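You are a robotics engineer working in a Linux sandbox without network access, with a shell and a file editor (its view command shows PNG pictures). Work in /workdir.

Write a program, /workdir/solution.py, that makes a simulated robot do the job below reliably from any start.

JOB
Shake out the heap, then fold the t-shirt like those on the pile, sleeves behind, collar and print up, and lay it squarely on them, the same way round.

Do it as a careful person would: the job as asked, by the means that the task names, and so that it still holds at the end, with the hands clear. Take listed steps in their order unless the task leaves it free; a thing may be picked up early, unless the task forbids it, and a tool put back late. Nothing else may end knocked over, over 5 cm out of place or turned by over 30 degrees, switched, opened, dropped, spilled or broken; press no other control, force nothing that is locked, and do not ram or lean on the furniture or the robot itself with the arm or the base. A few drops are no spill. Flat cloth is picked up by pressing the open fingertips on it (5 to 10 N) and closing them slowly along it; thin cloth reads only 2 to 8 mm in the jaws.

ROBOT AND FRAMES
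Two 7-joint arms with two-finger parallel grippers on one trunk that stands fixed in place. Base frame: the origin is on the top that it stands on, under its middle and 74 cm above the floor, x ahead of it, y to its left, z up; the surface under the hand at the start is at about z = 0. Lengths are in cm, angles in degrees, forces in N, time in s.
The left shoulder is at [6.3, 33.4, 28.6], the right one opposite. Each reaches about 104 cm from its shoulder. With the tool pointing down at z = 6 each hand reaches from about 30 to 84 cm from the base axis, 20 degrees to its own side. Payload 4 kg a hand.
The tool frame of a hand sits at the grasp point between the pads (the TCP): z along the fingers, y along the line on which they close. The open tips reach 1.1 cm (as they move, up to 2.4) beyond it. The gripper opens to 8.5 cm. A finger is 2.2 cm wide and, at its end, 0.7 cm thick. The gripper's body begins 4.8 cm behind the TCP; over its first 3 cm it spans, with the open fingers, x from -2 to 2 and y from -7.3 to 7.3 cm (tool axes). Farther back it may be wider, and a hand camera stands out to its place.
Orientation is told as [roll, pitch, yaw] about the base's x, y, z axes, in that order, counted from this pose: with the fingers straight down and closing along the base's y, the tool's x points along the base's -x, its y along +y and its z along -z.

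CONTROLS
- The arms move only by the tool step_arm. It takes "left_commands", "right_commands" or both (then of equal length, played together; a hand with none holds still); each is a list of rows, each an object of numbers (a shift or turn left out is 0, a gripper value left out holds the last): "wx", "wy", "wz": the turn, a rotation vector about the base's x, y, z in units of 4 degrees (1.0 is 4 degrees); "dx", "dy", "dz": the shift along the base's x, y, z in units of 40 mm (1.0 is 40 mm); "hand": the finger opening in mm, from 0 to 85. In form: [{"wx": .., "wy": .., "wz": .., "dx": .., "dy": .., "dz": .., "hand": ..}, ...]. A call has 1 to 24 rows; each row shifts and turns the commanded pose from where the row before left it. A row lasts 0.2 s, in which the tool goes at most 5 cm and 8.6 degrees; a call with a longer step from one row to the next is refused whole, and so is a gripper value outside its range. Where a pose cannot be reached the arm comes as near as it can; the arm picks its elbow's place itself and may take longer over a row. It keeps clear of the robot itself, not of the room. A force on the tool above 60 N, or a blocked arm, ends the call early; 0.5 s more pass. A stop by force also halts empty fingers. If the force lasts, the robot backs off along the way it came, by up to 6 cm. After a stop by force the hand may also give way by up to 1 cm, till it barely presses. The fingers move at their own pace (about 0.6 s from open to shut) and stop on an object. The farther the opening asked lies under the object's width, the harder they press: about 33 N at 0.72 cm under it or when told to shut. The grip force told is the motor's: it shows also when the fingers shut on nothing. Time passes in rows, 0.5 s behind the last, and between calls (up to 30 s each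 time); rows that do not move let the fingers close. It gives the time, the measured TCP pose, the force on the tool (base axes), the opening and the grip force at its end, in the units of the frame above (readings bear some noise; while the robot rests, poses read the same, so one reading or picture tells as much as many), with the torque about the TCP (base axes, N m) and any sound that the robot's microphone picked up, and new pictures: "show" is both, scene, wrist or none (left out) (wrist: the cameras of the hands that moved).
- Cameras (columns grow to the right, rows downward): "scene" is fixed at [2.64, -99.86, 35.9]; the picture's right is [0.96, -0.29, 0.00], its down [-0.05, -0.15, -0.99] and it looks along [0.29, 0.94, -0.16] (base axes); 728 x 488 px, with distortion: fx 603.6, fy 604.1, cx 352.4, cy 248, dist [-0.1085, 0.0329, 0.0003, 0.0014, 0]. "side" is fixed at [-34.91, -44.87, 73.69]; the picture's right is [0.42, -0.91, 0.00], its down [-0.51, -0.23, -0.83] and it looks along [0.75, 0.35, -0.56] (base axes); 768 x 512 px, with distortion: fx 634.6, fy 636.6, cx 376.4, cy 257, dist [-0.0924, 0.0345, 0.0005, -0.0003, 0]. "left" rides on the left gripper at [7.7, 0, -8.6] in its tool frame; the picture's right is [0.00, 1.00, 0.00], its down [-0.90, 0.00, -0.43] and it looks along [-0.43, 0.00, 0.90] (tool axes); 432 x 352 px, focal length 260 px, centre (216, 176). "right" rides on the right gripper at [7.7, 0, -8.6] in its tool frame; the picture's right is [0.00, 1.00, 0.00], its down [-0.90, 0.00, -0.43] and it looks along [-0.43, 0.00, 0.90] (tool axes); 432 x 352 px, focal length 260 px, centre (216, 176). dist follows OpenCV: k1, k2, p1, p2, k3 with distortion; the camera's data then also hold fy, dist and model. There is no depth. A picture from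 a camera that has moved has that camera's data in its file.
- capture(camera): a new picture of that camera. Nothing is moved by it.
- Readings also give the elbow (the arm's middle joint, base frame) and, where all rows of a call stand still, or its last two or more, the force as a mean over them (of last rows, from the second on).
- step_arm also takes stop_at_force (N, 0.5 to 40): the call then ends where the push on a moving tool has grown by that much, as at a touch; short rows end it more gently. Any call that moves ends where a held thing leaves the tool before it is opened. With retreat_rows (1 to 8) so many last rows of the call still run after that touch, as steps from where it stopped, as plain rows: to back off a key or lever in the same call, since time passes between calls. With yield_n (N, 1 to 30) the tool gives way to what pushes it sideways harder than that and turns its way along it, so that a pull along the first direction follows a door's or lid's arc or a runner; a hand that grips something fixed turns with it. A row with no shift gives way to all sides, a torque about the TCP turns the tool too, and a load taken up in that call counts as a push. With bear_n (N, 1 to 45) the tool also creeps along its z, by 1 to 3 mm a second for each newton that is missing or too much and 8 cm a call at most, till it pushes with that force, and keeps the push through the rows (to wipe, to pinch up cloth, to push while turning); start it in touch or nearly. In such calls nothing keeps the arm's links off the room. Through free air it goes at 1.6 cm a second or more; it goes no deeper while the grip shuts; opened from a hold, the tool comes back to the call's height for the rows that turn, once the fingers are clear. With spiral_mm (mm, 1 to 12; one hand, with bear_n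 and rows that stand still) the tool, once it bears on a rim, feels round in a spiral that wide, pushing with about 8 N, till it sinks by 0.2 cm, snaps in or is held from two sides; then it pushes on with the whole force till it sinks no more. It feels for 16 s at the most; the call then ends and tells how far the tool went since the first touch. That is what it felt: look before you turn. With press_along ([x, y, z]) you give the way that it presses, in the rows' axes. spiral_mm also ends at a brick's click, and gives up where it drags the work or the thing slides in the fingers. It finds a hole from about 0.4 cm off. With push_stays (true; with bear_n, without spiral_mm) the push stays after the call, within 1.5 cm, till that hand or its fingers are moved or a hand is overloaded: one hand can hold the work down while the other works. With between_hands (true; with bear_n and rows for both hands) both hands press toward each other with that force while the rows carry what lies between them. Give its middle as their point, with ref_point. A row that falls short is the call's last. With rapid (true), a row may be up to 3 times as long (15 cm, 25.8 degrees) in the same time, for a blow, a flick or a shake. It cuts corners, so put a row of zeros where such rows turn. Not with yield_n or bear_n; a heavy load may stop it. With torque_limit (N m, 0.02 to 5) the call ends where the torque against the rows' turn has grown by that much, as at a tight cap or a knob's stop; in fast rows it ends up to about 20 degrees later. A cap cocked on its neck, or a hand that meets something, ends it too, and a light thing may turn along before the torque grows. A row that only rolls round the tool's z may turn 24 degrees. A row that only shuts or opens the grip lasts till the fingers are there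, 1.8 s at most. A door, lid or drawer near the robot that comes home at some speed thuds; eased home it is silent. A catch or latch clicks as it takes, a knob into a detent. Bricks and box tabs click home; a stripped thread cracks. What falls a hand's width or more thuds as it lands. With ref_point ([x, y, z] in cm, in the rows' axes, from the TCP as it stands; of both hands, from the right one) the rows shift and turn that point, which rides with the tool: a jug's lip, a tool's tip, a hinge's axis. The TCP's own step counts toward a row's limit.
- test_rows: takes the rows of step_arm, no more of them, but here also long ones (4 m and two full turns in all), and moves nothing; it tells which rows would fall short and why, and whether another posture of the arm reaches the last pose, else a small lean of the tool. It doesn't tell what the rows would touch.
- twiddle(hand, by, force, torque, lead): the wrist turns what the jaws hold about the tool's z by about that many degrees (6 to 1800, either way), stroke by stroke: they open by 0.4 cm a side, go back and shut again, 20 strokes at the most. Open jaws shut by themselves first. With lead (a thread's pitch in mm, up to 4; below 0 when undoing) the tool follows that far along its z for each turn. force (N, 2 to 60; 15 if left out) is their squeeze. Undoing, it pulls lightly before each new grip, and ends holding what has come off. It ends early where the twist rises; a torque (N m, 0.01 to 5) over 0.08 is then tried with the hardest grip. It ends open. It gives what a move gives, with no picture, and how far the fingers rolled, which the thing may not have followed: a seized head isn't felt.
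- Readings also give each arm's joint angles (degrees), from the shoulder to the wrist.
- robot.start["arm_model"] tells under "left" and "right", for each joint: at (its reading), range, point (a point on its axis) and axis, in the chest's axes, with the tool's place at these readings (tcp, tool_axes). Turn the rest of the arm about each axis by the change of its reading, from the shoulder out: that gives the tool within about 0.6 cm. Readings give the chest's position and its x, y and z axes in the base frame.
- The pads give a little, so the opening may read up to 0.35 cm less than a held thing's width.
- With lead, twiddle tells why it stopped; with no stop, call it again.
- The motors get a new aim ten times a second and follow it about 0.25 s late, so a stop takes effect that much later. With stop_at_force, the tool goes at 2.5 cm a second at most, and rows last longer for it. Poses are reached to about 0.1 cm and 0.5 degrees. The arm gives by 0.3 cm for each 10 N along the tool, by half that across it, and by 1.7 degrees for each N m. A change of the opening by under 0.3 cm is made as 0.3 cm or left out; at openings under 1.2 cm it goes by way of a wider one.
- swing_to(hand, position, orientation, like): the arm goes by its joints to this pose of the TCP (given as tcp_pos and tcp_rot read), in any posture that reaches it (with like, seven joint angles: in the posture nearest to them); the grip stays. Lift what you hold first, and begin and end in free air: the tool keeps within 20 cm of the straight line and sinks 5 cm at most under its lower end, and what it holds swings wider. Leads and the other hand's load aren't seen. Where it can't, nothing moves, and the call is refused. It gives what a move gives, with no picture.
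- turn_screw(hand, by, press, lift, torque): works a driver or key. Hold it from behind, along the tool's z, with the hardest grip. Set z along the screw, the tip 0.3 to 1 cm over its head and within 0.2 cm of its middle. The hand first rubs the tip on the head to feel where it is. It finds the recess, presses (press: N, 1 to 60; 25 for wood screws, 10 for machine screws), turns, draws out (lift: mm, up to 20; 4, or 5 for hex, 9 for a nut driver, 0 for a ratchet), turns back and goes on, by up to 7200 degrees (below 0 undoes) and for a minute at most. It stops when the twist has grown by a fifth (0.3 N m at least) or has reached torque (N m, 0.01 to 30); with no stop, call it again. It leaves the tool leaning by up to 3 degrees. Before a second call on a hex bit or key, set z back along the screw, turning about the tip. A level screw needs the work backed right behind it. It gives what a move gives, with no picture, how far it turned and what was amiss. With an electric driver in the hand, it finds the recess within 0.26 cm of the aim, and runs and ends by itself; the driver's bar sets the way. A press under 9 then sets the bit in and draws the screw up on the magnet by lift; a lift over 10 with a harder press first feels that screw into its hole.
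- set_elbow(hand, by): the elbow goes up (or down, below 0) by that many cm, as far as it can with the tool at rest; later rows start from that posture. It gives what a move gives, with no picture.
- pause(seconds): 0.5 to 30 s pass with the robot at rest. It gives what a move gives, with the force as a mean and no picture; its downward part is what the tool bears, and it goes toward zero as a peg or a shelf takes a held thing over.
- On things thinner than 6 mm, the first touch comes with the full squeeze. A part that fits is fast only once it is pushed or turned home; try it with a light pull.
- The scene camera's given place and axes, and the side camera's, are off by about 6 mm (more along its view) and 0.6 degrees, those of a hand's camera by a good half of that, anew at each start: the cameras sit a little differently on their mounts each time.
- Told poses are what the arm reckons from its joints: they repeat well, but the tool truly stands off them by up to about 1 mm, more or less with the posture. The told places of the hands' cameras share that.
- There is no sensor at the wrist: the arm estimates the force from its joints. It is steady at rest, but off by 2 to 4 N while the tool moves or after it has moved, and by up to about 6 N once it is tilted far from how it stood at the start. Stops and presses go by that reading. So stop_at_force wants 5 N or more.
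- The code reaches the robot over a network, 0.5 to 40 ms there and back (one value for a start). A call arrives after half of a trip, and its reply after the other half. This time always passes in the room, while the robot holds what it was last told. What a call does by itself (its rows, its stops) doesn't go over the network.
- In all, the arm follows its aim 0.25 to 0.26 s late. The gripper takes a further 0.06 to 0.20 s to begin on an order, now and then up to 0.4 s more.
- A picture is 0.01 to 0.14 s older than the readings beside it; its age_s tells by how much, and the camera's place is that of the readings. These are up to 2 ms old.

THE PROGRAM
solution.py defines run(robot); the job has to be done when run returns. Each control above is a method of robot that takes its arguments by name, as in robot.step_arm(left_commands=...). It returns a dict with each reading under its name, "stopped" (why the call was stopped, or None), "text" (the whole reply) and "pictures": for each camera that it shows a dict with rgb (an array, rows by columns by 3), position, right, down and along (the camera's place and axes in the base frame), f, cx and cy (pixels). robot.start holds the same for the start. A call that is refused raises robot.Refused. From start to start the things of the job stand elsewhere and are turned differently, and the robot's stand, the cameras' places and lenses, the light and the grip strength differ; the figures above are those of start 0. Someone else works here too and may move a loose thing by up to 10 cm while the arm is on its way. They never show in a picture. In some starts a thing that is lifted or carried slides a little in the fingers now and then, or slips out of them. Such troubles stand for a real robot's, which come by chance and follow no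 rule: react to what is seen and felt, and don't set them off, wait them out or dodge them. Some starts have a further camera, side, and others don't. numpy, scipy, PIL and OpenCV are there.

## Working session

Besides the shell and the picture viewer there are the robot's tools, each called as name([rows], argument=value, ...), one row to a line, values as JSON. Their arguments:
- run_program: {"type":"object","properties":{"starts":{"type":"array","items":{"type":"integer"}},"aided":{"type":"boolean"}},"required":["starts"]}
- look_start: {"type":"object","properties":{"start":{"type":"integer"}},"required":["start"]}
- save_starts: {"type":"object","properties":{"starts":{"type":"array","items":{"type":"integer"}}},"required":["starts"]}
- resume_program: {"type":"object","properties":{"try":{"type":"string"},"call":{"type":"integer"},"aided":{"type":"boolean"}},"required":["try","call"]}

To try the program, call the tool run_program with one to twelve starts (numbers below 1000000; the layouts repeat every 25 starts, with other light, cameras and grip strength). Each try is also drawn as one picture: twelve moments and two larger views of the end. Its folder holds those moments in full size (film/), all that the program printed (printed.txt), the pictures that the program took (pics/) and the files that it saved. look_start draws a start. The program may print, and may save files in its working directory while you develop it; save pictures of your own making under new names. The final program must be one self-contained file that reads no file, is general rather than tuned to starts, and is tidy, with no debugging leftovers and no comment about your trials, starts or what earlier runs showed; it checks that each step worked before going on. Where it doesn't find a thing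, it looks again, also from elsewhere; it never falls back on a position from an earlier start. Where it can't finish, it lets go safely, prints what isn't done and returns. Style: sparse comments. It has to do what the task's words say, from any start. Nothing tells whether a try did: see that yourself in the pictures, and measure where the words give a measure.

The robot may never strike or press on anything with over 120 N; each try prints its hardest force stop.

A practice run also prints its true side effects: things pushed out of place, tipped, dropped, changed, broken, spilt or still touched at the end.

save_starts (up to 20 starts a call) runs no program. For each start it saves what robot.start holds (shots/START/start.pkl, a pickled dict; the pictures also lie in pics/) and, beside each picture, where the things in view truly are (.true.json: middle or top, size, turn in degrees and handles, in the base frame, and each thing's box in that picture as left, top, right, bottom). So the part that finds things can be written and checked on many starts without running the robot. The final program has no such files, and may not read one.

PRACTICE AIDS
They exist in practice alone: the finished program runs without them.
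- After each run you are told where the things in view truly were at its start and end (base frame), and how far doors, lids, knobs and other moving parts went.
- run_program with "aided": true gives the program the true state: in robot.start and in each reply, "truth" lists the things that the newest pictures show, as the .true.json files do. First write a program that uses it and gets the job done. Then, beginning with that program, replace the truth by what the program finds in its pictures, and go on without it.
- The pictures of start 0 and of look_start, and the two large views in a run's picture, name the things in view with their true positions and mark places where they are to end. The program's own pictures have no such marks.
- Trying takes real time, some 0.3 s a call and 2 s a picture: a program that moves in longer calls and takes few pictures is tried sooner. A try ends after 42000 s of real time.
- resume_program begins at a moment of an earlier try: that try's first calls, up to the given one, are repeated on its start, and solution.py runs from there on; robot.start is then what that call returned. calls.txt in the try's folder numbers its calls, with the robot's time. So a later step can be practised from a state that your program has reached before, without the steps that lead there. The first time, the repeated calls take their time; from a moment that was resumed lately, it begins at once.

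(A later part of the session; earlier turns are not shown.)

```bash
cd /workdir && cat src/b_motion.py
```

```text
class Rig:
    """Moves the arms and keeps their newest readings."""

    def __init__(self, robot, room):
        self.robot, self.room, self.state = robot, room, robot.start
        self.random = np.random.default_rng(0)

    def now(self, hand):
        axes = Rotation.from_euler("xyz", self.state[hand + "_tcp_rot"], degrees=True).as_matrix() @ DOWN_POSE
        return poses_of(np.array([self.state[hand + "_tcp_pos"]]), axes[None])[0]

    def width(self, hand):
        return self.state[hand + "_width"]

    def holds(self, hand):
        return 0.06 < self.width(hand) < 4.5 and self.state[hand + "_finger_force"] > 3

    def picture(self, camera):
        return self.robot.capture(camera=camera)["pictures"][camera]

    def settle(self):
        self.state = self.robot.pause(seconds=0.5)

    def play(self, rows, **options):
        """Gives why the rows were stopped, or None."""
        self.state = self.robot.step_arm(**{h + "_commands": r for h, r in rows.items()}, **options)
        return self.state["stopped"]

    @staticmethod
    def rows(way, opening=None):
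        axes = tool_axes(way)
        turns = Rotation.from_matrix(axes[1:] @ np.swapaxes(axes[:-1], 1, 2)).as_rotvec(degrees=True)
        steps = np.c_[np.diff(way[:, :3], axis=0), turns] / 4
        rows = [dict(zip(("dx", "dy", "dz", "wx", "wy", "wz"), map(float, s))) for s in steps]
        if opening is not None:
            rows[0]["hand"] = opening
        return rows

    def from_here(self, hand, way):
        way = np.atleast_2d(np.array(way, float))
        here = self.now(hand)
        here[3] = way[0, 3] + wrap(here[3] - way[0, 3])
        return np.vstack([here, way])

    def safe_rows(self, hand, ways):
        """For how many rows the elbow's drift neither winds the arm up nor takes it too near to something."""
        arm, way, room = self.room.arms[hand], ways[hand], self.room
        rolls, elbows = arm.drift(self.state[hand + "_joint angles"], way)
        others = room.arms[OTHER[hand]].body(ways.get(OTHER[hand], self.now(OTHER[hand])))[0]
        planned = arm.body(way)[0]
        gaps = room.beside(hand, arm.balls(elbows, way[:, :3], tool_axes(way)), others)
        off = np.linalg.norm(elbows - planned[:, 3], axis=1)
        near = (gaps < np.minimum(room.beside(hand, planned, others) - 1.2, 0.5)) & (np.gradient(gaps) < 0)
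        return np.argmax(np.r_[(near & (off > 2.5))[1:] | (rolls[1:] > max(40, rolls[0] + 15)), True])

    def follow(self, ways, step=4.8, opening=None, tries=3):
        """Leads the hands along their ways together, also on past a slip, and checks that they got there."""
        ways = in_rows({h: self.from_here(h, w) for h, w in ways.items()}, step)
        done, count = 0, len(next(iter(ways.values()))) - 1
        while done < count:
            size = int(np.ceil((count - done) / np.ceil((count - done) / 24)))
            part = {h: w[done:done + size + 1] for h, w in ways.items()}
            for hand in ways:
                if self.safe_rows(hand, part) < size:
                    self.raise_elbow(hand, 12)
            size = max(min(self.safe_rows(hand, part) for hand in ways), 1)
            stopped = self.play({h: self.rows(w[:size + 1], opening) for h, w in part.items()})
            if stopped:
                self.settle()
                if "left the tool" not in stopped:
                    raise Trouble(stopped)
            off = np.max([np.linalg.norm(w[:size + 1, :3] - self.now(h)[:3], axis=1) for h, w in part.items()], 0)
            if stopped or off[-1] > 1.5:
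                if not tries:
                    raise NoWay("a hand fell short")
                for hand in HANDS:
                    self.raise_elbow(hand, 12)
                rest = {h: w[min(done + off.argmin() + 1, count):] for h, w in ways.items()}
                return self.follow(rest, step, opening, tries - 1)
            done += size

    def can_follow(self, ways):
        """Asks the robot whether it would get along these ways."""
        reply = self.robot.test_rows(**{h + "_commands": self.rows(self.from_here(h, w)) for h, w in ways.items()})
        return not any("fall short" in key for key in reply)

    def route(self, hand, start, goal, other, floor=16.0):
        """A free way for one hand while the other rests, or None. Knots in joint space are bent till it is free."""
        room, arm = self.room, self.room.arms[hand]
        resting = room.alone(OTHER[hand], other)[1]

        def gaps(way):
            spare, balls, q = room.alone(hand, way)
            return np.minimum(spare, room.apart(balls, resting)[:, 0]), q

        ends = gaps(np.array([start, goal]))[0]
        if ends[1] < -1.8:
            return None
        need = min(0.0, ends.min() - 0.4)
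        raised = [p + [0, 0, max(floor - p[2], 0), 0, 0, 0] for p in (start, goal)]
        for i, p in enumerate((start, goal)):
            if gaps(raised[i][None])[0][0] < need:
                raised[i] = p
        first, last = arm.joints(np.array(raised))[0]
        lowest = min(floor, raised[0][2], raised[1][2]) - 2

        def judge(vias):
            knots = np.vstack([first, vias, last])
            middle = arm.poses(np.vstack([np.linspace(a, b, 10) for a, b in zip(knots, knots[1:])]))
            way = np.vstack([start, middle, goal])
            way[:, 3] = np.unwrap(way[:, 3], period=360)
            way = in_rows({hand: way})[hand]
            gap, q = gaps(way)
            least = min(gap.min(), middle[:, 2].min() - lowest, 45 - jump(q))
            return 20 * min(least - need, 0) - (np.maximum(2 - gap, 0) ** 1.5).sum() - 0.3 * len(way), least, way, vias

        best = judge(np.linspace(first, last, 5)[1:-1])
        for attempt in range(400):
            if best[1] > (np.clip(ends.min() - 0.1, 0.5, 1.5) if attempt < 80 else need):
                break
            bend = np.outer(self.random.choice([0, 0.5, 1], 3), self.random.normal(size=6) * (self.random.random(6) < 0.5))
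            vias = best[3] + bend * [25, 15, 20, 10, 15, 40] * self.random.choice([0.3, 1])
            best = max(best, judge(np.clip(vias, Arm.LIMITS[0] + 2, Arm.LIMITS[1] - 2)), key=lambda c: c[0])
        return best[2] if best[1] >= need else None

    def travel(self, goals, opening=None):
        """Takes empty hands to their goals, one after the other."""
        for hand in HANDS:
            self.unwind(hand)
        for detour in (False, True):
            for order in itertools.permutations(goals):
                legs = [(h, self.rest(h)) for h in HANDS] * detour + [(h, goals[h]) for h in order]
                for legs in (legs, legs[1::-1] + legs[2:])[:1 + detour]:
                    place, ways = {h: self.now(h) for h in HANDS}, []
                    for hand, goal in legs:
                        ways.append(self.route(hand, place[hand], goal, place[OTHER[hand]]))
                        place[hand] = goal
                        if ways[-1] is None:
                            break
                    else:
                        with contextlib.suppress(NoWay):
                            for (hand, _), way in zip(legs, ways):
                                self.follow({hand: way[1:]}, opening=opening)
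                                self.raise_elbow(hand)
                            return
        raise NoWay("no free way for the arms")

    def sweep(self, hand, steps):
        """For steps of the seven joints: the TCP, the tool's axes and the least room."""
        arm, other = self.room.arms[hand], self.room.arms[OTHER[hand]]
        points, _, axes = map(np.array, zip(*map(arm.chain, steps)))
        elbow = other.chain(self.state[OTHER[hand] + "_joint angles"])[0][3:4]
        others = other.balls(elbow, self.now(OTHER[hand])[None, :3], tool_axes(self.now(OTHER[hand])))
        return points[:, 7], axes, self.room.beside(hand, arm.balls(points[:, 3], points[:, 7], axes), others)

    def swing(self, hand, tcp, axes, like):
        angles = Rotation.from_matrix(axes @ DOWN_POSE).as_euler("xyz", degrees=True)
        self.state = self.robot.swing_to(hand=hand, position=tcp.tolist(), orientation=angles.tolist(), like=like.tolist())

    def raise_elbow(self, hand, least=20):
        """Brings the elbow back into the upright plane that the plans count on, if a joint is off by so much."""
        readings, here = self.state[hand + "_joint angles"], self.now(hand)
        like = self.room.arms[hand].upright(here)
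        if np.abs(like - readings).max() < least:
            return
        tcps, _, gaps = self.sweep(hand, np.linspace(readings, like, 15))
        wander = np.linalg.norm(tcps - np.linspace(tcps[0], tcps[-1], 15), axis=1).max()
        if wander < min(here[2] - 9, 1.0 if self.holds(hand) else 15) and gaps.min() > min(gaps[0], gaps[-1], 1) - 1:
            with contextlib.suppress(self.robot.Refused):
                return self.swing(hand, here[:3], tool_axes(here)[0], like)
        with contextlib.suppress(self.robot.Refused):
            self.state = self.robot.set_elbow(hand=hand, by=20)

    def unwind(self, hand):
        """If an arm has wound itself up, takes it to its rest by its joints, in short swings."""
        arm, first = self.room.arms[hand], np.array(self.state[hand + "_joint angles"])
        if np.abs(arm.upright(self.now(hand)) - first).max() < 70 or self.holds(hand):
            return
        last = arm.upright(self.rest(hand, self.now(OTHER[hand])))
        for attempt in range(400):
            via = first + (last - first) * self.random.random(7) + self.random.normal(0, attempt / 15, 7)
            via = np.clip(via, *np.transpose(arm.model["range"]) * 0.97)
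            steps = np.vstack([np.linspace(a, b, int(jump([a, b]) / 12) + 2)[:-1] for a, b in ((first, via), (via, last))] + [last])
            tcps, axes, gaps = self.sweep(hand, steps)
            if gaps.min() > min(gaps[0], 1) - 0.5 and tcps[:, 2].min() > min(tcps[0, 2] - 0.5, 16):
                with contextlib.suppress(self.robot.Refused):
                    for i in np.arange(len(steps) - 1, 0, -2)[::-1]:
                        self.swing(hand, tcps[i], axes[i], steps[i])
                return

    def rest(self, hand, avoid=None):
        """A pose beside the working place, clear of the wall and of the other arm's way."""
        base = self.room.arms[hand].shoulder[:2]
        bearings = np.arange(45, -100, -7) * (1 if hand == "left" else -1)
        poses = np.array([pose(base + 27 * heading(a), z, a) for a in bearings for z in (30, 38)])
        room, balls, _ = self.room.alone(hand, poses)
        if avoid is not None:
            room = np.minimum(room, self.room.apart(balls, self.room.alone(OTHER[hand], avoid)[1]).min(1) - 1)
        return poses[np.argmax(room >= min(2.0, room.max()))]

    def bring(self, ways, opening):
        """Takes the hands to the beginnings of their ways; a hand that has none goes aside."""
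        goals = {h: np.atleast_2d(w)[0] for h, w in ways.items()}
        for hand in set(HANDS) - set(ways):
            goals[hand] = self.rest(hand, np.atleast_2d(ways[OTHER[hand]]))
        self.travel({h: g for h, g in goals.items() if h in ways or np.linalg.norm(self.now(h)[:3] - g[:3]) > 2}, opening)
```

```bash
cd /workdir && cat src/c_vision.py
```

```text
# ---------------------------------------------------------------- pictures

def rays(pic, points):
    d = np.asarray(points, float) - pic["position"]
    depth = d @ pic["along"]
    near = np.maximum(depth, 1e-3)
    return d @ pic["right"] / near, d @ pic["down"] / near, depth


def project(pic, points):
    x, y, depth = rays(pic, points)
    r2 = x * x + y * y
    hidden = (depth < 1) | (r2 > 1.5)
    if "dist" in pic:
        k1, k2, p1, p2, k3 = pic["dist"]
        gain = 1 + k1 * r2 + k2 * r2 ** 2 + k3 * r2 ** 3
        x, y = (x * gain + 2 * p1 * x * y + p2 * (r2 + 2 * x * x),
                y * gain + p1 * (r2 + 2 * y * y) + 2 * p2 * x * y)
    u, v = pic["cx"] + pic["f"] * x, pic["cy"] + pic.get("fy", pic["f"]) * y
    return np.where(hidden, -9, u).astype("f4"), np.where(hidden, -9, v).astype("f4")


def sample(pic, image, points):
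    """The image's values at a grid of points; NaN where they are out of view."""
    u, v = project(pic, points)
    return cv2.remap(image, u, v, cv2.INTER_LINEAR, borderMode=cv2.BORDER_CONSTANT, borderValue=[np.nan] * 4)


def logs(rgb, blur=0.7):
    return np.log(cv2.GaussianBlur(rgb.astype("f4"), (0, 0), blur) + 6)


def tealness(lg):
    return np.minimum(lg[..., 1], lg[..., 2] + 0.12) - lg[..., 0] - 1.5 * np.maximum(lg[..., 2] - lg[..., 1] - 0.15, 0)


def yellowness(lg):
    return (lg[..., 0] + lg[..., 1]) / 2 - lg[..., 2]


def behind_fingers(x, y):
    return ((y > 0.1 + np.clip(np.abs(x) - 0.5, 0, 0.2)) & (np.abs(x) > 0.29)) | (y > 0.52)


def blocked(pic, room, poses, own=None):
    """Where the robot itself is in the picture."""
    height, width = pic["rgb"].shape[:2]
    mask = np.zeros((height, width), "u1")
    rods = Room.FIXED + list(room.bases.values())
    balls = [(c, r) for a, b, r in rods for c in np.linspace(a, b, int(np.linalg.norm(np.subtract(a, b)) / r) + 2)]
    for hand, p in poses.items():
        body = list(zip(room.arms[hand].body(p)[0][0], Arm.RADII + 1.0))
        balls += body[:3] if hand == own else body
    for centre, radius in balls:
        depth = rays(pic, centre)[2]
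        u, v = project(pic, centre)
        if depth > radius and u != -9:
            reach = np.linalg.norm(centre - pic["position"])
            cv2.circle(mask, (int(u), int(v)), int(pic["f"] * radius * reach / depth ** 2), 1, -1)
    if own:
        y, x = (np.mgrid[:height, :width] - np.array([pic["cy"], pic["cx"]])[:, None, None]) / pic["f"]
        bright = pic["rgb"].max(-1)
        dark = ndimage.binary_opening(bright < 0.62 * np.median(bright), iterations=2, border_value=1)
        mask |= ndimage.binary_dilation(dark & behind_fingers(x * 1.1, y + 0.06), iterations=7)
    return mask > 0


def find_table(pics):
    """Fits the table's outline: it is grey, and the wall and the floor around it are warmer in colour."""
    images = []
    for pic in pics:
        lg = logs(pic["rgb"], 0.9)
        lg[(tealness(lg) > 0.15) | (lg.max(-1) < np.log(40))] = np.nan
        images.append(lg[..., 0] - lg[..., 2] + 0.25 * lg[..., 1])
        images.append(lg[..., 0] - lg[..., 2])

    def steps(angle, wall, side, lengthwise, far):
        frame = Frame((0, 0), angle)
        grid = np.stack(np.meshgrid(wall, side, indexing="ij"), -1)
        points = np.dstack([frame.world(grid), np.zeros(grid.shape[:2])])
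        total = 0
        for pic, image in zip(pics, images[(0 if far else 1)::2]):
            seen = sample(pic, image, points)
            seen = seen if lengthwise else seen.T
            total = total + np.nan_to_num(np.clip(seen[2:] - seen[:-2], -0.15, 0.15))
        return np.pad(total, ((1, 1), (0, 0)))

    grid = np.arange(-130.0, 130.5)
    depth, length = (int(s) for s in TABLE_SIZE)
    best = (-np.inf,)
    for angle in np.arange(-75, 76, 1.5):
        ends = np.cumsum(ndimage.maximum_filter1d(steps(angle, grid, grid, True, False), 1, 0), 1)
        sides = np.cumsum(steps(angle, grid, grid, False, False), 1)
        u, v = np.meshgrid(np.arange(150, 130 + depth), np.arange(135, 125 + length), indexing="ij")
        edges = [ends[u, v] - ends[u, v - length], ends[u - depth, v - length] - ends[u - depth, v],
                 sides[v, u] - sides[v, u - depth], sides[v - length, u - depth] - sides[v - length, u]]
        score = sum(ndimage.uniform_filter(np.sign(e) * np.abs(e) ** 0.8, 3) for e in edges)
        i = np.unravel_index(score.argmax(), score.shape)
        best = max(best, (score[i], angle, grid[u[i]], grid[v[i]]))
    _, rough, wall, side = best
    offsets = wall + np.arange(-6, 6, 0.4)
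    fits = []
    for angle in rough + np.arange(-2.5, 2.6, 0.5):
        score = steps(angle, offsets, side - np.arange(2, length - 2), True, True).sum(1)
        fits.append((score.max(), angle, offsets[score.argmax()]))
    _, angle, wall = max(fits)
    return Table(Frame((0, 0), angle).world([wall, side]), angle)


class View:
    """A picture with its colours set against the table's grey: where cloth is, and where the print."""

    def __init__(self, pic, room, poses, own=None):
        self.pic = pic
        hidden = blocked(pic, room, poses, own)
        lg = logs(pic["rgb"], 0.5)
        grid = np.stack(np.meshgrid(*(-np.arange(3, s - 2, 1.5) for s in TABLE_SIZE)), -1)
        grey = sample(pic, np.where((hidden | (tealness(lg) > 0.15))[..., None], np.nan, lg),
                      np.dstack([room.table.world(grid), np.zeros(grid.shape[:2])])).reshape(-1, 3)
        grey = grey[np.isfinite(grey[:, 0])]
        if len(grey) > 40:
            lg = lg - np.median(grey - grey.mean(1, keepdims=True), axis=0).astype("f4")
        teal = tealness(lg)
        level = np.median(teal[teal > 0.3]) if (teal > 0.3).sum() > 50 else 0.6
        teal = np.clip(teal / np.clip(0.75 * level, 0.35, 0.6), 0, 1)
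        lit = lg.max(-1) > np.log(26)
        warm = (lg[..., 0] - lg[..., 2] > 0.35) & (lg[..., 0] > np.log(45))
        sun = self.print_in(lg, warm, teal > 0.5)
        whole = ndimage.binary_closing((teal > 0.5) | sun, iterations=4)
        holes, count = ndimage.label(ndimage.binary_fill_holes(whole) & ~whole)
        printed = ndimage.mean(warm | ndimage.binary_dilation(sun, iterations=20), holes, np.arange(count + 1))
        holes = (holes > 0) & (printed > 0.2)[holes]  # in a bright picture the print's rays are washed out
        rim = (whole | holes) & ndimage.binary_dilation(sun | holes, iterations=7)
        self.layers = np.dstack([np.maximum(teal * lit, rim), sun | holes, lg[..., 1]]).astype("f4")
        self.layers[hidden & (self.layers[..., 0] < 0.7)] = np.nan

    @staticmethod
    def print_in(lg, warm, teal):
        """The warm patches that lie in teal; strong yellow may also lie at its edge."""
        labels, count = ndimage.label(warm)
        index = np.arange(count + 1)
        ring = np.where(ndimage.maximum_filter(labels, 7) > 0, 0, ndimage.maximum_filter(labels, 11))
        cloth, other = (np.bincount(ring.ravel(), mask.ravel(), count + 1) for mask in (teal, ~teal))
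        share = cloth / (cloth + other + 1)
        yellow = ndimage.mean((yellowness(lg) > 0.9) & (lg[..., 0] - lg[..., 1] < 0.35), labels, index)
        within = (index > 0) & (share > 0.62)
        beside = np.isin(index, labels[ndimage.binary_dilation(within[labels], iterations=6)])
        enclosed = beside & (other < 0.3 * cloth + 10)
        return ((index > 0) & (within | enclosed | ((yellow > 0.25) & (beside | (share > 0.2)))))[labels]


class Chart:
    """What the views agree on, seen from above at the height z."""

    CELL = 0.25

    def __init__(self, views, table, z=0.4):
        self.table, self.views, self.z = table, views, z
        grid = np.stack(np.meshgrid(*(-np.arange(-4, s + 4, self.CELL) for s in TABLE_SIZE), indexing="ij"), -1)
        self.xy = table.world(grid)
        points = np.dstack([self.xy, np.full(grid.shape[:2], z)])
        self.layers = np.array([sample(v.pic, v.layers, points) for v in views])
        known = np.isfinite(self.layers[..., 0])
        self.count = known.sum(0)
        self.on_table = table.inside(self.xy) > 0
        cloth = np.where(known, self.layers[..., 0], 1).min(0) > 0.5
        self.cloth = ndimage.binary_opening(cloth & (self.count > 0), iterations=1)
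        self.sun = np.nan_to_num(self.layers[..., 1]).max(0) > 0.5

    def cells(self, xy):
        return (4 - self.table.local(xy)) / self.CELL

    def place(self, cells):
        return self.table.world(4 - np.asarray(cells, float) * self.CELL)

    def read(self, image, xy):
        cells = self.cells(xy)
        return ndimage.map_coordinates(image.astype("f4"), np.moveaxis(cells, -1, 0), order=1, mode="nearest")

    def blobs(self, mask, least):
        """The connected parts of at least so many square cm, largest first."""
        labels, count = ndimage.label(mask)
        areas = np.bincount(labels.ravel())[1:] * self.CELL ** 2
        return [labels == i + 1 for i in np.argsort(-areas) if areas[i] >= least]

    def behind(self, pile):
        """Where the pile stands, or hides the table from one of the views."""
        eyes = [np.array(view.pic["position"]) for view in self.views]
        places = [self.xy] + [self.xy + (e[:2] - self.xy) * (pile.top - self.z) / (e[2] - self.z) for e in eyes]
        return np.min([pile.distance(xy) for xy in places], 0) < -1.5

    def middle(self, mask):
        return self.xy[mask].mean(0)

    def area(self, mask):
        return mask.sum() * self.CELL ** 2


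class Pile(Frame):
    """The top shirt of the pile; u points at its collar."""

    def __init__(self, centre, angle, length, width, top):
        super().__init__(centre, angle)
        self.length, self.width, self.top = length, width, top

    def distance(self, xy):
        """How far points are outside the pile and its board."""
        out = np.abs(self.local(xy)) - [self.length / 2 + 3, self.width / 2 + 3]
        return np.linalg.norm(np.maximum(out, 0), axis=-1) + np.minimum(out.max(-1), 0)


def box_of(points, rough):
    """The rectangle that fits the points, with its u within 30 degrees of the rough bearing."""
    fits = []
    for angle in rough + np.arange(-30, 30, 0.5):
        uv = Frame((0, 0), angle).local(points)
        low, high = np.percentile(uv, [1.5, 98.5], axis=0)
        fits.append((np.prod(high - low), angle))
    frame = Frame((0, 0), min(fits)[1])
    low, high = np.percentile(frame.local(points), [0.3, 99.7], axis=0)
    return Frame(frame.world((low + high) / 2), frame.angle), high - low


def locate_sun(views, table, near):
    """Where the middle of the print is, from two or more views, or None."""
    lines = []
    for view in views:
        chart = Chart([view], table, 4.0)
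        suns = chart.blobs(ndimage.binary_opening(chart.sun & chart.cloth, iterations=5), 8)
        suns = [m for m in map(chart.middle, suns) if np.linalg.norm(m - near) < 16]
        if suns:
            lines.append((np.array(view.pic["position"]), unit(at(suns[0], 4.0) - view.pic["position"])))
    if len(lines) < 2:
        return None
    flat = [np.eye(3) - np.outer(d, d) for _, d in lines]
    return np.linalg.lstsq(sum(flat), sum(f @ p for f, (p, _) in zip(flat, lines)), rcond=None)[0]


def read_pile(views, table, near):
    """Measures a folded shirt with its print up, or gives None."""
    sun = locate_sun(views, table, near)
    if sun is None:
        return None
    chart = Chart(views, table, sun[2] - 0.4)
    tops = [b for b in chart.blobs(ndimage.binary_fill_holes(chart.cloth), 200) if chart.read(b, sun[None])[0] > 0.5]
    if not tops:
        return None
    top = ndimage.binary_opening(tops[0], iterations=4)
    box, (length, width) = box_of(chart.xy[top], bearing(chart.middle(top) - sun[:2]))
    if not (15 < width < 26 and 18 < length < 30 and chart.area(top) > 0.8 * length * width):
        return None
    # The box misses the rounded sides and the points of the collar.
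    return Pile(box.world([0.45, 0]), box.angle, length + 1.1, width + 0.8, sun[2] + 0.5)
```

```bash
cd /workdir && cat src/d_shape.py src/e_look.py
```

```text
# ---------------------------------------------------------------- the shirt's outline

HALF_LENGTH, HALF_WIDTH = 21.7, 16.0
ARMPIT, SHOULDER, NECK = (4.1, 16.0), (18.1, 13.5), (21.7, 5.2)
PATTERN = [(-HALF_LENGTH, HALF_WIDTH), ARMPIT, (4.1, 21.0), (10.5, 24.5), SHOULDER, NECK, (19.8, 0.0)]


def mirrored(points):
    points = np.array(points, float)
    return np.vstack([points, points[::-1] * [1, -1]])


def along(points, step=1.0):
    points = np.array(points, float)
    knots = np.r_[0, np.cumsum(np.linalg.norm(np.diff(points, axis=0), axis=1))]
    t = np.linspace(0, knots[-1], int(knots[-1] / step) + 2)
    return np.stack([np.interp(t, knots, c) for c in points.T], 1)


class Shape:
    """A patch of cloth on a chart. Its outline runs counter-clockwise in steps of half a cm."""

    def __init__(self, chart, mask):
        self.chart, self.mask = chart, ndimage.binary_fill_holes(mask)
        self.centre, self.area = chart.middle(self.mask), chart.area(self.mask)
        self.sun = chart.sun & self.mask
        depth = ndimage.distance_transform_edt(self.mask) - ndimage.distance_transform_edt(~self.mask)
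        self.depth = ndimage.gaussian_filter((depth - 0.5 * np.sign(depth)) * chart.CELL, 1.0).astype("f4")
        rim = max(cv2.findContours(self.mask.astype("u1"), cv2.RETR_EXTERNAL, cv2.CHAIN_APPROX_NONE)[0], key=len)
        rim = ndimage.gaussian_filter1d(chart.place(rim[:, 0, ::-1]), 1.5, axis=0, mode="wrap")
        rim = rim if cv2.contourArea(rim.astype("f4"), True) > 0 else rim[::-1]
        self.outline = along(np.vstack([rim, rim[0]]), 0.5)[:-1]

    def inside(self, xy):
        """How far points lie inside the outline."""
        return self.chart.read(self.depth, np.atleast_2d(xy))

    def inset(self, point, direction, depth):
        """The place that lies so deep inside the edge which is met on going from the point in that direction."""
        line = point + np.arange(-5, 8, 0.1)[:, None] * direction
        within = self.inside(line) > 0
        edges = np.flatnonzero(within[:-1] & ~within[1:])
        if not len(edges):
            raise Trouble("the cloth has no edge where one is expected")
        return line[edges[np.abs(edges - 50).argmin()]] + (0.05 - depth) * direction

    def has_moved(self, view, pile):
        """Whether a close view shows table where cloth was, or cloth where none was."""
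        chart, eye = Chart([view], self.chart.table, self.chart.z), view.pic["position"]
        near = (np.linalg.norm(chart.xy - eye[:2], axis=-1) < 17) & (chart.count > 0) & ~chart.behind(pile)
        near &= rays(view.pic, np.dstack([chart.xy, np.zeros(near.shape)]))[1] < 0.06  # above the fingers
        xy = chart.xy[near & chart.cloth]
        deepest = np.max([self.inside(xy + (eye[:2] - xy) * z / eye[2]) for z in (0, 2, 4, 6, 9)], 0)
        return chart.area(near & ~chart.cloth & (self.depth > 2.2)) > 8 or chart.area(deepest < -2.2) > 15

    def corners(self, least=40):
        """The places along the outline where it turns outward, and by how much."""
        z = self.outline @ [1, 1j]
        turn = np.degrees(np.angle((np.roll(z, -7) - z) / (z - np.roll(z, 7))))
        peaks = np.flatnonzero((turn >= ndimage.maximum_filter1d(turn, 9, mode="wrap")) & (turn > least))
        return peaks, turn

    def stitching(self, edge):
        """How plainly a dark seam runs inside a stretch of the outline."""
        inward = across(unit(edge[-1] - edge[0]))
        points = edge[:, None] + np.arange(0.25, 3.5, 0.125)[:, None] * inward
        best = 0.0
        for layer in self.chart.layers:
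            shade = self.chart.read(layer[..., 2], points)
            dips = np.minimum(shade[:, :-10], shade[:, 10:]) - shade[:, 5:-5]
            dips = dips[np.isfinite(dips).all(1)]
            if len(dips) > len(edge) / 3:
                dips = ndimage.maximum_filter1d(ndimage.uniform_filter1d(dips, 7, axis=0), 3, axis=1)
                best = max(best, np.percentile(dips, 30, axis=0).max())
        return best

    def hems(self):
        """Edges that may be the hem, the likeliest first: a cost, a frame whose u points inward, the width."""
        peaks, turn = self.corners()
        found = []
        for i, j in itertools.permutations(peaks, 2):
            edge = np.roll(self.outline, -i, axis=0)[:(j - i) % len(self.outline) + 1]
            width = np.linalg.norm(edge[-1] - edge[0])
            if not (25 < width < 35 and len(edge) < 2.5 * width):
                continue
            frame = Frame((edge[0] + edge[-1]) / 2, bearing(edge[-1] - edge[0]) + 90)
            bow = np.abs(frame.local(edge)[:, 0]).max()
            cost = (abs(width - 31) / 2 + bow / 2 + (abs(turn[i] - 75) + abs(turn[j] - 75)) / 60
                    + 2.5 * max(0, 1 - self.stitching(edge[4:-4]) / 0.04))
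            found.append((cost, frame, width))
        return sorted(found, key=lambda f: f[0])

    def tip(self, index, depth=2.3):
        """A place to pinch just inside a corner."""
        corner = self.outline[index]
        near = self.chart.xy[self.mask]
        return corner + depth * unit(near[np.linalg.norm(near - corner, axis=1) < 4].mean(0) - corner)

    def fit(self, frame, points):
        """Moves the frame till the points (u, v) lie on the outline."""
        def placed(x):
            return Frame(frame.world(x[:2]), frame.angle + 3 * x[2])

        def off(x):
            return self.inside(placed(x).world(points)).astype(float)

        def slopes(x):
            return np.stack([(off(x + d) - off(x - d)) / 0.2 for d in 0.1 * np.eye(3)], 1)

        x = np.zeros(3)
        for scale in (2.0, 0.4):
            x = optimize.least_squares(off, x, slopes, loss="cauchy", f_scale=scale, max_nfev=25).x
        return placed(x)

    def beyond(self, frame, polygon):
        """How far the cloth sticks out of a polygon (u, v)."""
        polygon = np.array(polygon, "f4")
        return max(-cv2.pointPolygonTest(polygon, (float(u), float(v)), True) for u, v in frame.local(self.outline))


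class Spread:
    """How well an outline agrees with a flat shirt that has the given sides (1, -1) folded in to half a width."""

    def __init__(self, shape, guess, folded, half):
        edges, tops, limits, self.folded = [], [], [], folded
        for side in (1, -1):
            if side in folded:
                edge, top = [(-18, half - 1.2), (17, half)], [(20.3, half - 1)]
                limit = [(-HALF_LENGTH, half), (0, half), (7, half + 6), (14, half + 6), (20, half)]
            else:
                edge, top, limit = [(-18, HALF_WIDTH), (1, HALF_WIDTH)], [SHOULDER], PATTERN[:-2]
            edges.append(along(edge) * [1, side])
            tops.append(along(top + PATTERN[-2:], 0.5) * [1, side])
            limits.append((np.array(limit + PATTERN[-2:]) * [1, side])[::side])
        self.frame = shape.fit(guess, np.vstack(edges + tops))
        self.sides = {s: shape.inside(self.frame.world(e)) for s, e in zip((1, -1), edges)}
        top = shape.inside(self.frame.world(np.vstack(tops)))
        self.hem = shape.inside(self.frame.world(along([(-HALF_LENGTH, 2 - half), (-HALF_LENGTH, half - 2)])))
        self.beyond = shape.beyond(self.frame, np.vstack(limits))
        off = np.concatenate([*self.sides.values(), top])
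        self.misfit, self.missing = np.minimum(np.abs(off), 2.5).mean(), -off.min()
        self.good = (self.misfit < 0.65 + 0.15 * len(folded) and self.missing < 2.0 + 0.6 * len(folded)
                     and self.beyond < 2.5 and self.hem.min() > -3.5)


class Eyes:
    """Takes the hand cameras to where they see something."""

    def __init__(self, rig):
        self.rig, self.room, self.station = rig, rig.room, None

    def view(self, camera):
        poses = {h: self.rig.now(h) for h in HANDS}
        return View(self.rig.picture(camera), self.room, poses, camera if camera in HANDS else None)

    def stations(self, hand, points, height, slant):
        """Poses that see the points, those first whose line of sight has the slant asked for."""
        leans = range(-36, 37, 6)
        options = np.array(list(itertools.product(range(0, 360, 15), leans, leans, (0, 6, 12), (-0.33, -0.22, -0.1))))
        poses = np.c_[np.zeros((len(options), 3)), options[:, :3]]
        axes, target = tool_axes(poses), (points.min(0) + points.max(0)) / 2
        sight = np.einsum("nij,nj->ni", axes, CAMERA_AXES[2] + options[:, 4:] * CAMERA_AXES[1])
        sight /= np.linalg.norm(sight, axis=1)[:, None]
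        eye = target + sight * ((height - options[:, 3] - target[2]) / np.minimum(sight[:, 2], -0.1))[:, None]
        poses[:, :3] = eye - axes @ CAMERA_AT
        x, y, z = np.einsum("kj,nij,npi->knp", CAMERA_AXES, axes, points - eye[:, None], optimize=True)
        x, y = x / z, y / z
        missed = (np.abs(x) > 0.8) | (y < -0.65) | behind_fingers(x, y)
        cost = 40 * np.linalg.norm(sight[:, :2] - slant, axis=1) + 0.3 * options[:, 3] + 45 * missed.mean(1)
        near = np.argsort(cost)[:4000]
        poses, cost = poses[near], cost[near]
        room, _, q = self.room.alone(hand, poses)
        present = self.room.arms[hand].joints(self.rig.now(hand))[0]
        cost += 0.02 * np.abs(q - present).max(1) + 0.08 * np.abs(q[:, 3]) + 2 * np.maximum(3 - room, 0)
        order = [i for i in np.argsort(cost) if room[i] > 0.5 and abs(q[i, 3]) < 60]
        return [(cost[i], hand, poses[i]) for i in order[:40:8]]

    def look_at(self, points, height=57.0, slant=(0.0, 0.0), hands=HANDS):
        options = [s for h in hands for s in self.stations(h, np.atleast_2d(points), height, slant)]
        for _, hand, station in sorted(options, key=lambda s: s[0]):
            with contextlib.suppress(Trouble):
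                return self.look_from(hand, station)
        raise Trouble("no place to look from")

    def look_from(self, hand, station):
        self.rig.bring({hand: station}, 85)
        self.rig.settle()
        self.station = hand, station
        return self.view(hand)

    def pile_at(self, near):
        """Looks at a place from three sides and measures the pile, if it is there."""
        hand = min(HANDS, key=lambda h: np.linalg.norm(near - self.room.arms[h].shoulder[:2]))
        views = [self.look_at(at(near, 4), 48, hands=[hand])]
        chart = Chart(views, self.room.table, 4.0)
        parts = [b for b in chart.blobs(chart.cloth, 60) if np.linalg.norm(chart.middle(b) - near) < 20]
        if not parts or chart.area(parts[0] & chart.sun) < 15:
            return None
        near = chart.middle(parts[0])
        if np.linalg.norm(views[0].pic["position"][:2] - near) > 7:
            views = [self.look_at(at(near, 4), 48, hands=[hand])]
        return read_pile(views + self.beside(hand, near), self.room.table, near)

    def beside(self, hand, near):
        """Two more views from either side. The hand only shifts, so that errors in the camera's aim cancel out."""
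        rig, here = self.rig, self.rig.now(hand)
        pairs = [here + np.outer((1, -1), np.r_[far * heading(here[3] + 90 + turn), 0, 0, 0, 0]) + [0, 0, rise, 0, 0, 0]
                 for far in (11, 7, 4) for turn in (0, 25, -25, 50, -50) for rise in (0, -6, 5)]
        for pair in pairs:
            if self.room.spare({**in_rows({hand: [here, *pair]}), OTHER[hand]: rig.now(OTHER[hand])}) > -0.5:
                views = []
                for station in pair:
                    rig.follow({hand: station})
                    rig.settle()
                    views.append(self.view(hand))
                return views
        return [self.look_at(at(near, 4), 42, s * heading(here[3] + 90), [hand]) for s in (-0.3, 0.3)]

    def search(self, inspect, ignore=None):
        """Inspects the teal things in sight, then the parts of the table that aren't, till something is found."""
        table, tried = self.room.table, []
        views = [self.view(camera) for camera in self.rig.robot.start["pictures"]]
        for _ in range(10):
            chart = Chart(views, table, 3.0)
            wanted = chart.on_table & (ignore.distance(chart.xy) > 0 if ignore else True)
            parts = sorted(chart.blobs(chart.cloth & wanted, 30), key=lambda b: 0 if ignore else -(b & chart.sun).sum())
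            places = [chart.middle(b) for b in parts]
            unseen = ndimage.distance_transform_edt((chart.count == 0) & wanted) * chart.CELL
            if unseen.max() > 4:
                places.append(chart.place(np.unravel_index(unseen.argmax(), unseen.shape)))
            places += [table.world([-u, -v]) for v in (60, 100, 20) for u in (60, 25)]
            near = next((p for p in places if all(np.linalg.norm(p - t) > 10 for t in tried)), None)
            if near is None:
                break
            tried.append(near)
            try:
                found = inspect(near)
            except Trouble:
                continue
            if found:
                return found
            views += [self.view(h) for h in HANDS]
        return None

    def shirt_at(self, places, z=0.4):
        """The outline of the loose shirt at about these places, from as many views as it takes to see all round it."""
        places, pile = np.atleast_2d(places), self.room.pile
        near, views = places.mean(0), []
        height = np.clip(28 + 1.2 * np.linalg.norm(places - near, axis=1).max(), 46, 57)
        for slant in ((0, 0), (0, 0), (0, 0.25), (0, -0.25), (0.25, 0)):
            views.append(self.look_at(np.c_[places, np.zeros(len(places))], height, slant))
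            chart = Chart(views, self.room.table, z)
            parts = chart.blobs(chart.cloth & ~chart.behind(pile), 40)
            parts = [b for b in parts if pile.distance(chart.middle(b)) > 3 or np.linalg.norm(chart.middle(b) - near) < 10]
            if not parts:
                return None
            unseen = ndimage.binary_dilation(parts[0], iterations=2) & (chart.count == 0) & chart.on_table
            if unseen.sum() < 25:
                break
            places = chart.xy[ndimage.binary_dilation(unseen, iterations=12)]
            places = places[::len(places) // 20]
        return Shape(chart, parts[0])

    def confirm(self, shape, hands):
        """Checks from close by that the cloth still lies as it did."""
        if any(shape.has_moved(self.view(hand), self.room.pile) for hand in hands):
            raise Trouble("the shirt has been moved")


class Survey:
    """The pile from above each of its four sides: how far the cloth reaches there, and where the print is.

    A later survey looks from the same stations, so that errors in the cameras' aim cancel out.
    """

    def __init__(self, eyes, pile, earlier=None):
        self.pile, self.stations, self.reach, views = pile, [], [], []
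        for k, out in enumerate((pile.u, pile.v, -pile.u, -pile.v)):
            rim = [at(pile.centre + far * out + aside * across(out), 4) for far in (-3, 15) for aside in (-11, 0, 11)]
            views.append(eyes.look_from(*earlier.stations[k]) if earlier else eyes.look_at(rim, 46, -0.1 * out))
            self.stations.append(eyes.station)
            chart = Chart(views[-1:], eyes.room.table, 4.0)
            parts = [chart.xy[b] for b in chart.blobs(chart.cloth, 20) if pile.distance(chart.xy[b]).min() < -3]
            self.reach.append(max([np.sort((xy - pile.centre) @ out)[-8] for xy in parts], default=0))
        self.sun = locate_sun(views, eyes.room.table, pile.centre)

    def change(self, earlier):
        """How much farther the cloth reaches at each side, and how the print has shifted (u, v, z)."""
        shift = np.full(3, np.inf)
        if self.sun is not None and earlier.sun is not None:
            shift = np.r_[self.pile.local(self.sun) - self.pile.local(earlier.sun), self.sun[2] - earlier.sun[2]]
        return np.maximum(np.subtract(self.reach, earlier.reach), 0), shift
```

```bash
cd /workdir && cat src/f_plan.py src/f_transfer.py src/g_hands.py
```

```text
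# ---------------------------------------------------------------- planning

PINCH_Z = 2.7
HOVER = 10.0
EASE = 1.5


def lifted(poses, by):
    return np.asarray(poses) + [0, 0, by, 0, 0, 0]


def track(frame, closing, *points):
    """Poses from points (u, v, z, lean toward the closing bearing) of a frame; closing counts from its u."""
    points = np.array([np.r_[p, 0][:4] for p in points], float)
    angle = frame.angle + closing
    return np.c_[frame.world(points[:, :2]), points[:, 2], np.full(len(points), angle + 90),
                 points[:, 3:] * heading(angle)]


def held_line(*stations):
    """Two tracks from stations (middle, bearing that the cloth faces, width, height) of a line between the hands."""
    return [np.array([pose(middle + side * width / 2 * heading(angle + 90), z, angle + 90)
                      for middle, angle, width, z in stations]) for side in (1, -1)]


def arc(frame, closing, start, end, rise, low=PINCH_Z, lean=0.0):
    """A track that turns a point of the cloth over, from start to end (u, v)."""
    start, end = np.array(start, float), np.array(end, float)
    turn = np.radians([0, 30, 60, 90, 120, 150, 180])
    share = (1 - np.cos(turn)) / 2
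    return track(frame, closing, *[(*(start + s * (end - start)), PINCH_Z + rise * np.sin(t) + s * (low - PINCH_Z), lean * s)
                                   for s, t in zip(share, turn)])


class Planner:
    """Chooses the hands for one or two tracks, and how they turn and lean along them."""

    LEANS = np.array(list(itertools.product((-30, -15, 0, 15, 30), (-45, -30, -15, 0, 15, 30, 45))), float)

    def __init__(self, room):
        self.room = room

    @staticmethod
    def shortage(room):
        return np.maximum(2.5 - room, 0) ** 2 + 60 * np.maximum(-room, 0) + 30 * (room < 0) + 300 * (room < -0.7)

    def leaned(self, hand, poses, turn, pinched, leans=LEANS):
        """Each pose with each lean: poses, costs, balls, joints. Both fingertips must be level where they pinch."""
        poses = np.repeat(poses[..., None, :], len(leans), -2)
        poses[..., 3] += turn
        side = np.moveaxis(heading(poses[..., 3]), 0, -1)
        poses[..., 4:] += leans[:, :1] * side + leans[:, 1:] * side[..., ::-1] * [-1, 1]
        room, balls, q = self.room.alone(hand, poses.reshape(-1, 6))
        cost = (self.shortage(room) + (q[:, 3] / 45) ** 2).reshape(poses.shape[:-1]) + leans ** 2 @ [1 / 350, 1 / 1100]
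        if pinched:
            cost[..., 0, :] += 1e3 * (leans[:, 1] != 0) + (leans[:, 0] / 15) ** 2
        return poses, cost, balls.reshape(*cost.shape, -1, 3), q.reshape(*cost.shape, 6)

    def rough(self, tracks):
        """A quick cost for each of many pairs of tracks."""
        cost = [np.min([self.leaned(h, tracks, turn, False, self.LEANS[3::7])[1].min(-1).sum(-1) for turn in (0, 180)], 0)
                for h in HANDS]
        return (cost[0] + cost[1][:, ::-1]).min(1)

    def changes(self, q):
        """What it costs to go from each lean to each, for every step of a track with these joint angles."""
        change = ((self.LEANS[:, None] - self.LEANS) ** 2).sum(-1) / 300
        jump = np.abs(q[:-1, :, None, 3] - q[1:, None, :, 3])
        return np.where(change > 3.1, 1e4, change) + (np.maximum(jump - 45, 0) / 4) ** 2

    @staticmethod
    def smoothest(cost, changes):
        """The cheapest sequence of leans; cost has an axis for the steps and one for each hand."""
        totals = [cost[0]]
        for k, step in enumerate(cost[1:]):
            total = totals[-1]
            for change in changes:
                total = (np.moveaxis(total, 0, -1)[..., None] + change[k]).min(-2)
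            totals.append(total + step)
        path, extra = [], 0
        for k, total in reversed(list(enumerate(totals))):
            path.append(np.unravel_index((total + extra).argmin(), total.shape))
            extra = sum(np.ix_(*[change[k - 1][:, i] for change, i in zip(changes, path[-1])]))
        return totals[-1].min(), np.transpose(path[::-1])

    def plan(self, tracks, hands=None, turns=(0, 20, -20), held=None, pinched=False):
        """Gives the cost and the ways (hand -> poses), which are None if there is no room.

        With held (hand -> pose) the tracks go on from a grip that is already closed.
        """
        tracks = [np.vstack([lifted(t[0], 0 if held else HOVER), t, lifted(t[-1], HOVER * (t[-1, 2] < 15))]) for t in tracks]
        choices = []
        for order in [hands] if hands else itertools.permutations(HANDS, len(tracks)):
            options = []
            for hand, way in zip(order, tracks):
                options.append([])
                for angle in [wrap(held[hand][3] - way[0, 3])] if held else [t + flip for t in turns for flip in (0, 180)]:
                    poses, cost, balls, q = self.leaned(hand, way, angle, pinched or not held)
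                    options[-1].append((hand, poses, cost + (0 if held else (wrap(2 * angle) / 30) ** 2), balls, q))
            choices += [(sum(o[2].min(1).sum() for o in choice), choice) for choice in itertools.product(*options)]
        best = (900, None)
        for least, choice in sorted(choices, key=lambda c: c[0]):
            if least >= min(best[0], 400):
                break
            order, poses, costs, balls, joints = zip(*choice)
            cost = costs[0].copy() if len(order) == 1 else self.paired(costs, balls, best[0])
            if cost is None:
                continue
            cost[1] += cost[0]
            cost[-2] += cost[-1]
            total, picks = self.smoothest(cost[1:-1], [self.changes(q[1:-1]) for q in joints])
            ways = {h: p[1 + np.arange(len(i)), i] for h, p, i in zip(order, poses, picks)}
            whole = {h: np.vstack([lifted(w[0], 0 if held else HOVER), w]) for h, w in ways.items()}
            if total < best[0] and self.room.spare(in_rows(whole)) > -1.2:
                best = (total, ways)
        return best if best[1] else (np.inf, None)

    def paired(self, costs, balls, most):
        """The costs of two hands' leans together, or None as soon as they are bound to exceed the most."""
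        cost = costs[0][:, :, None] + costs[1][:, None]
        for k, (i, j) in enumerate(zip(costs[0] < 300, costs[1] < 300)):
            if not (i.any() and j.any()):
                return None
            cost[k][np.ix_(i, j)] += self.shortage(self.room.apart(balls[0][k, i], balls[1][k, j]))
            if cost[k].min() > 300 or cost.min((1, 2)).sum() >= most:
                return None
        return cost


class Transfer:
    """Plans how both hands take the folded shirt by its fold, let it hang, and lay it on the pile.

    A station is the middle (x, y, z) between the pinches, the collar's bearing, and for each hand its pitch about
    the fold, its yaw and its roll. The stations are moved till the arms and the cloth have room.
    """

    HANG, FREE = 22.0, slice(4, 13)
    BEYOND = 3.5  # the cloth leaves the fingers this far beyond the TCP
    LIFT = ((0, PINCH_Z), (1.5, 9), (3, 17), (5, 25))
    LAY = ((26, 24.5), (21.5, 22.5), (17, 20), (12.5, 16), (8, 12.2), (4, 8.6), (0, 5.2), (0, 13))  # the last with open hands

    def __init__(self, room, grips, goal, level):
        """The grips are the left and the right hand's; the goal is a frame for their middle, on a top at that level."""
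        self.room, self.goal, self.span = room, goal, np.linalg.norm(grips[0] - grips[1])
        start = Frame(np.mean(grips, 0), bearing(grips[0] - grips[1]) - 90)
        turned = start.angle + wrap(goal.angle - start.angle)
        first = [(*start.world((u, 0)), z, start.angle) for u, z in self.LIFT]
        last = [(*goal.world((u, 0)), level + z, turned) for u, z in self.LAY]
        line = np.vstack([first, np.linspace(first[-1], last[0], 11)[1:-1], last])
        self.aim = np.c_[line, np.zeros((len(line), 6))]
        self.aim[self.FREE, 2] = 29
        firm = np.array([100, 1, 0.4, 0.15] + [0] * 9 + [0.2, 0.4, 0.7, 1, 1, 1, 1, 0.4])
        self.hold = np.c_[np.outer(firm, [2, 2, 3, 0.7]), np.tile((0.02, 0.04, 0.02), (len(line), 2))]
        self.hold[self.FREE, 2] = 0.1
        self.hold[0, 4:] = (30, 0.1, 0.06) * 2

    def ways(self, x, flips):
        ways = {}
        for hand, side, flip, turns in zip(HANDS, (1, -1), flips, np.split(x[:, 4:], 2, 1)):
            angle, (pitch, yaw, roll) = np.radians(x[:, 3]), np.radians(turns).T
            axes = about(2, angle) @ about(1, pitch) @ about(2, yaw + np.pi / 2) @ about(1, roll) @ about(2, flip * np.pi)
            held = x[:, :3] + side * self.span / 2 * np.c_[heading(x[:, 3] + 90).T, 0 * angle]
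            ways[hand] = poses_of(held + self.BEYOND * (axes[:, :, 2] - UP), axes @ DOWN_POSE)
        return ways

    def survey(self, x, flips):
        """For each station the joint angles, and then all the gaps that must stay open."""
        room, pile = self.room, self.room.pile
        gaps, balls, joints = zip(*(room.gaps(*item) for item in self.ways(x, flips).items()))
        palms = np.concatenate([b[:, 12:18] for b in balls], 1)
        over_pile = palms[..., 2] - pile.top - 3 + np.maximum(pile.distance(palms), 0)
        apart = np.linalg.norm(balls[0][:, :, None] - balls[1][:, None], axis=-1) - Arm.RADII - Arm.RADII[:, None]
        links = np.concatenate([b[:, :8] for b in balls], 1)
        before_mast = links[..., 0] + (links[..., 2] - 11) / 4 + 2.5 * np.maximum(np.abs(links[..., 1]) - 4, 0) - 6
        u, v = heading(x[:, 3]).T, heading(x[:, 3] + 90).T
        cloth = np.stack([np.c_[x[:, :2] + s * v + np.maximum(down + 2 - x[:, 2:3], 0) * u, np.maximum(x[:, 2] - down, 2)]
                          for s in (-8, 0, 8) for down in (5, 13, 21)], 1)
        hem = x[:, 2] - self.HANG - pile.top + np.maximum(pile.distance(x[:, :2]) - 3, 0)
        return np.c_[*joints, *gaps, over_pile, apart.min(2) - room.GAP, before_mast, room.around(cloth) - 1.5, hem]

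    def plans(self, pitches=(0, 30, 45, 60, 75, 90)):
        """The costs and ways of the plans for which there is room, the best first."""
        found = []
        for pitch, flips in itertools.product(pitches, itertools.product((0, 1), repeat=2)):
            cost, x = self.solve(flips, pitch)
            ways, between = self.ways(x, flips), self.survey(np.linspace(x[:-1], x[1:], 4).reshape(-1, 10), flips)
            whole = in_rows({h: np.vstack([lifted(w[0], HOVER), w]) for h, w in ways.items()})
            if between[:, 12:-1].min() > -1.5 and self.room.spare(whole) > -1.2:
                found.append((cost, ways))
        return sorted(found, key=lambda f: f[0])

    def solve(self, flips, pitch):
        """Gives the cost and the stations. The first guess leans the left hand by the pitch."""
        x, count = self.aim.copy(), len(self.aim)
        bend = self.room.passage(x[0, :2], x[-1, :2]) - x[self.FREE, :2].mean(0)
        x[self.FREE, :2] += np.sin(np.linspace(0, np.pi, 11)[1:-1, None]) * bend
        x[:, [6, 9]] = 20, -15
        x[:, 4] = pitch * np.clip(np.linspace(-1, 1, count), 0, 1)
        step = np.diff(np.eye(count), axis=0)
        twists = np.kron(np.eye(count) - np.eye(count)[0], np.diag([0] * 4 + [0, 0.04, 0.04] * 2))
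        bends = np.vstack([twists, np.kron(step, np.diag([0.15] * 3 + [0.06] + [0.05] * 6))])
        stiff, hold, steps = bends.T @ bends, self.hold.ravel() ** 2, np.kron(step, np.eye(12))

        def judge(x):
            nudged = (x + 0.02 * np.eye(11, 10, -1)[:, None]).reshape(-1, 10)
            joints, gaps = np.split(self.survey(nudged, flips).reshape(11, count, -1), [12], -1)
            gaps[:, :self.FREE.start, -1] = gaps[:, self.FREE.stop:, -1] = 9
            lack = 0.5 * np.maximum(2 - gaps, 0) + 2.5 * np.maximum(0.6 - gaps, 0)
            slopes = np.moveaxis(lack[1:] - lack[0], 0, 1) / 0.02
            jumps = steps @ joints[0].ravel()
            rates = np.clip(linalg.block_diag(*np.moveaxis(joints[1:] - joints[0], 0, -1)) / 0.02, -50, 50)
            fast = np.abs(jumps) > 30
            rates = (0.01 + 0.1 * fast)[:, None] * (steps @ rates)
            jumps = 0.01 * jumps + 0.1 * fast * (jumps - 30 * np.sign(jumps))
            flat, off = x.ravel(), (x - self.aim).ravel()
            return ((lack[0] ** 2).sum() + jumps @ jumps + flat @ stiff @ flat + hold @ off ** 2,
                    (slopes @ lack[0][..., None]).ravel() + jumps @ rates + stiff @ flat + hold * off,
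                    linalg.block_diag(*slopes @ np.swapaxes(slopes, 1, 2)) + rates.T @ rates + stiff + np.diag(hold))

        now, damping = judge(x), 0.3
        for _ in range(80):
            tried = x - np.linalg.solve(now[2] + damping * np.diag(np.tile([1] * 3 + [0.1] * 7, count)), now[1]).reshape(x.shape)
            new = judge(tried)
            if new[0] >= now[0]:
                damping = damping * 4 + 0.01
                continue
            gain, x, now, damping = now[0] - new[0], tried, new, damping / 2.5
            if gain < 0.001 * now[0] and damping < 0.1:
                break
        return now[0], x


# ---------------------------------------------------------------- handling cloth

class Hands:
    """Pinches, carries and lets go."""

    def __init__(self, rig, eyes):
        self.rig, self.eyes = rig, eyes

    def approach(self, ways, shape=None, opening=35):
        self.rig.bring({h: np.vstack([lifted(w[0], HOVER), w]) for h, w in in_rows(ways).items()}, opening)
        if shape:
            self.eyes.confirm(shape, ways)

    def pinch(self, ways, least=0.06):
        rig = self.rig
        down = in_rows({h: rig.from_here(h, w[0]) for h, w in ways.items()}, 2.5)
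        rig.play({h: rig.rows(w) for h, w in down.items()}, stop_at_force=15)
        if any(np.linalg.norm(rig.now(h)[:3] - w[0, :3]) > 2.5 for h, w in ways.items()):
            raise Trouble("a hand did not get down to the cloth")
        rig.play({h: [{}, {}, {"hand": 0}] for h in ways}, bear_n=7, press_along=[0, 0, -1])
        self.check(ways, least)

    def check(self, hands, least=0.06):
        for hand in hands:
            if self.rig.width(hand) < least:
                raise Trouble(f"the {hand} hand holds too little cloth")

    def carry(self, ways, part=slice(1, None), step=4.8):
        self.rig.follow({h: w[part] for h, w in ways.items()}, step)

    def turn_over(self, ways, step):
        """Turns cloth over along arcs; lays it back if a hand loses it on the way up."""
        self.pinch(ways)
        self.carry(ways, slice(1, 3), step)
        held = all(map(self.rig.holds, ways))
        self.carry(ways if held else {h: [w[1], lifted(w[0], 1)] for h, w in ways.items()}, slice(3 * held, None), step)
        self.release(ways)
        if not held:
            raise Trouble("the cloth slipped out")

    def stretch(self, most):
        """Draws the hands apart till the cloth is taut, and eases it again."""
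        left, right = (self.rig.now(h)[:2] for h in HANDS)
        gain = (most - np.linalg.norm(left - right)) / 2
        out = {h: s * np.r_[unit(left - right), 0, 0, 0, 0] for h, s in zip(HANDS, (1, -1))}
        if gain > 0.5:
            ways = in_rows({h: [self.rig.now(h), self.rig.now(h) + gain * d] for h, d in out.items()}, 1.0)
            if self.rig.play({h: self.rig.rows(w) for h, w in ways.items()}, stop_at_force=7):
                self.rig.follow({h: self.rig.now(h) - EASE * d for h, d in out.items()})

    def shake(self):
        rows = [{"dz": z} for z in (-1.8, 0, 1.8, 0)] * 2
        self.rig.play({h: rows for h in HANDS}, rapid=True)

    def release(self, hands, opening=30, away=None):
        self.rig.play({h: [{"hand": opening}] for h in hands})
        self.rig.follow(away or {h: lifted(self.rig.now(h), HOVER) for h in hands})

    def let_go(self):
        """Sets down whatever the hands hold, opens them and lifts them clear."""
        rig = self.rig
        rig.settle()
        holding = [h for h in HANDS if rig.holds(h)]
        drop = min([rig.now(h)[2] - 6 for h in holding], default=0)
        for drop in np.arange(drop, 2, -4):
            ways = in_rows({h: [rig.now(h), lifted(rig.now(h), -drop * (h in holding))] for h in HANDS}, 2.0)
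            if rig.room.spare(ways) > -1.5:
                rig.play({h: rig.rows(ways[h]) for h in holding}, stop_at_force=10)
                break
        shut = [h for h in HANDS if rig.width(h) < 2.5 or h in holding]
        if shut:
            rig.play({h: [{"hand": max(35, 10 * rig.width(h) + 20)}] for h in shut})
        low = [h for h in HANDS if rig.now(h)[2] < 12]
        if low:
            rig.play({h: [{"dz": 0.8}] * 3 for h in low})
```

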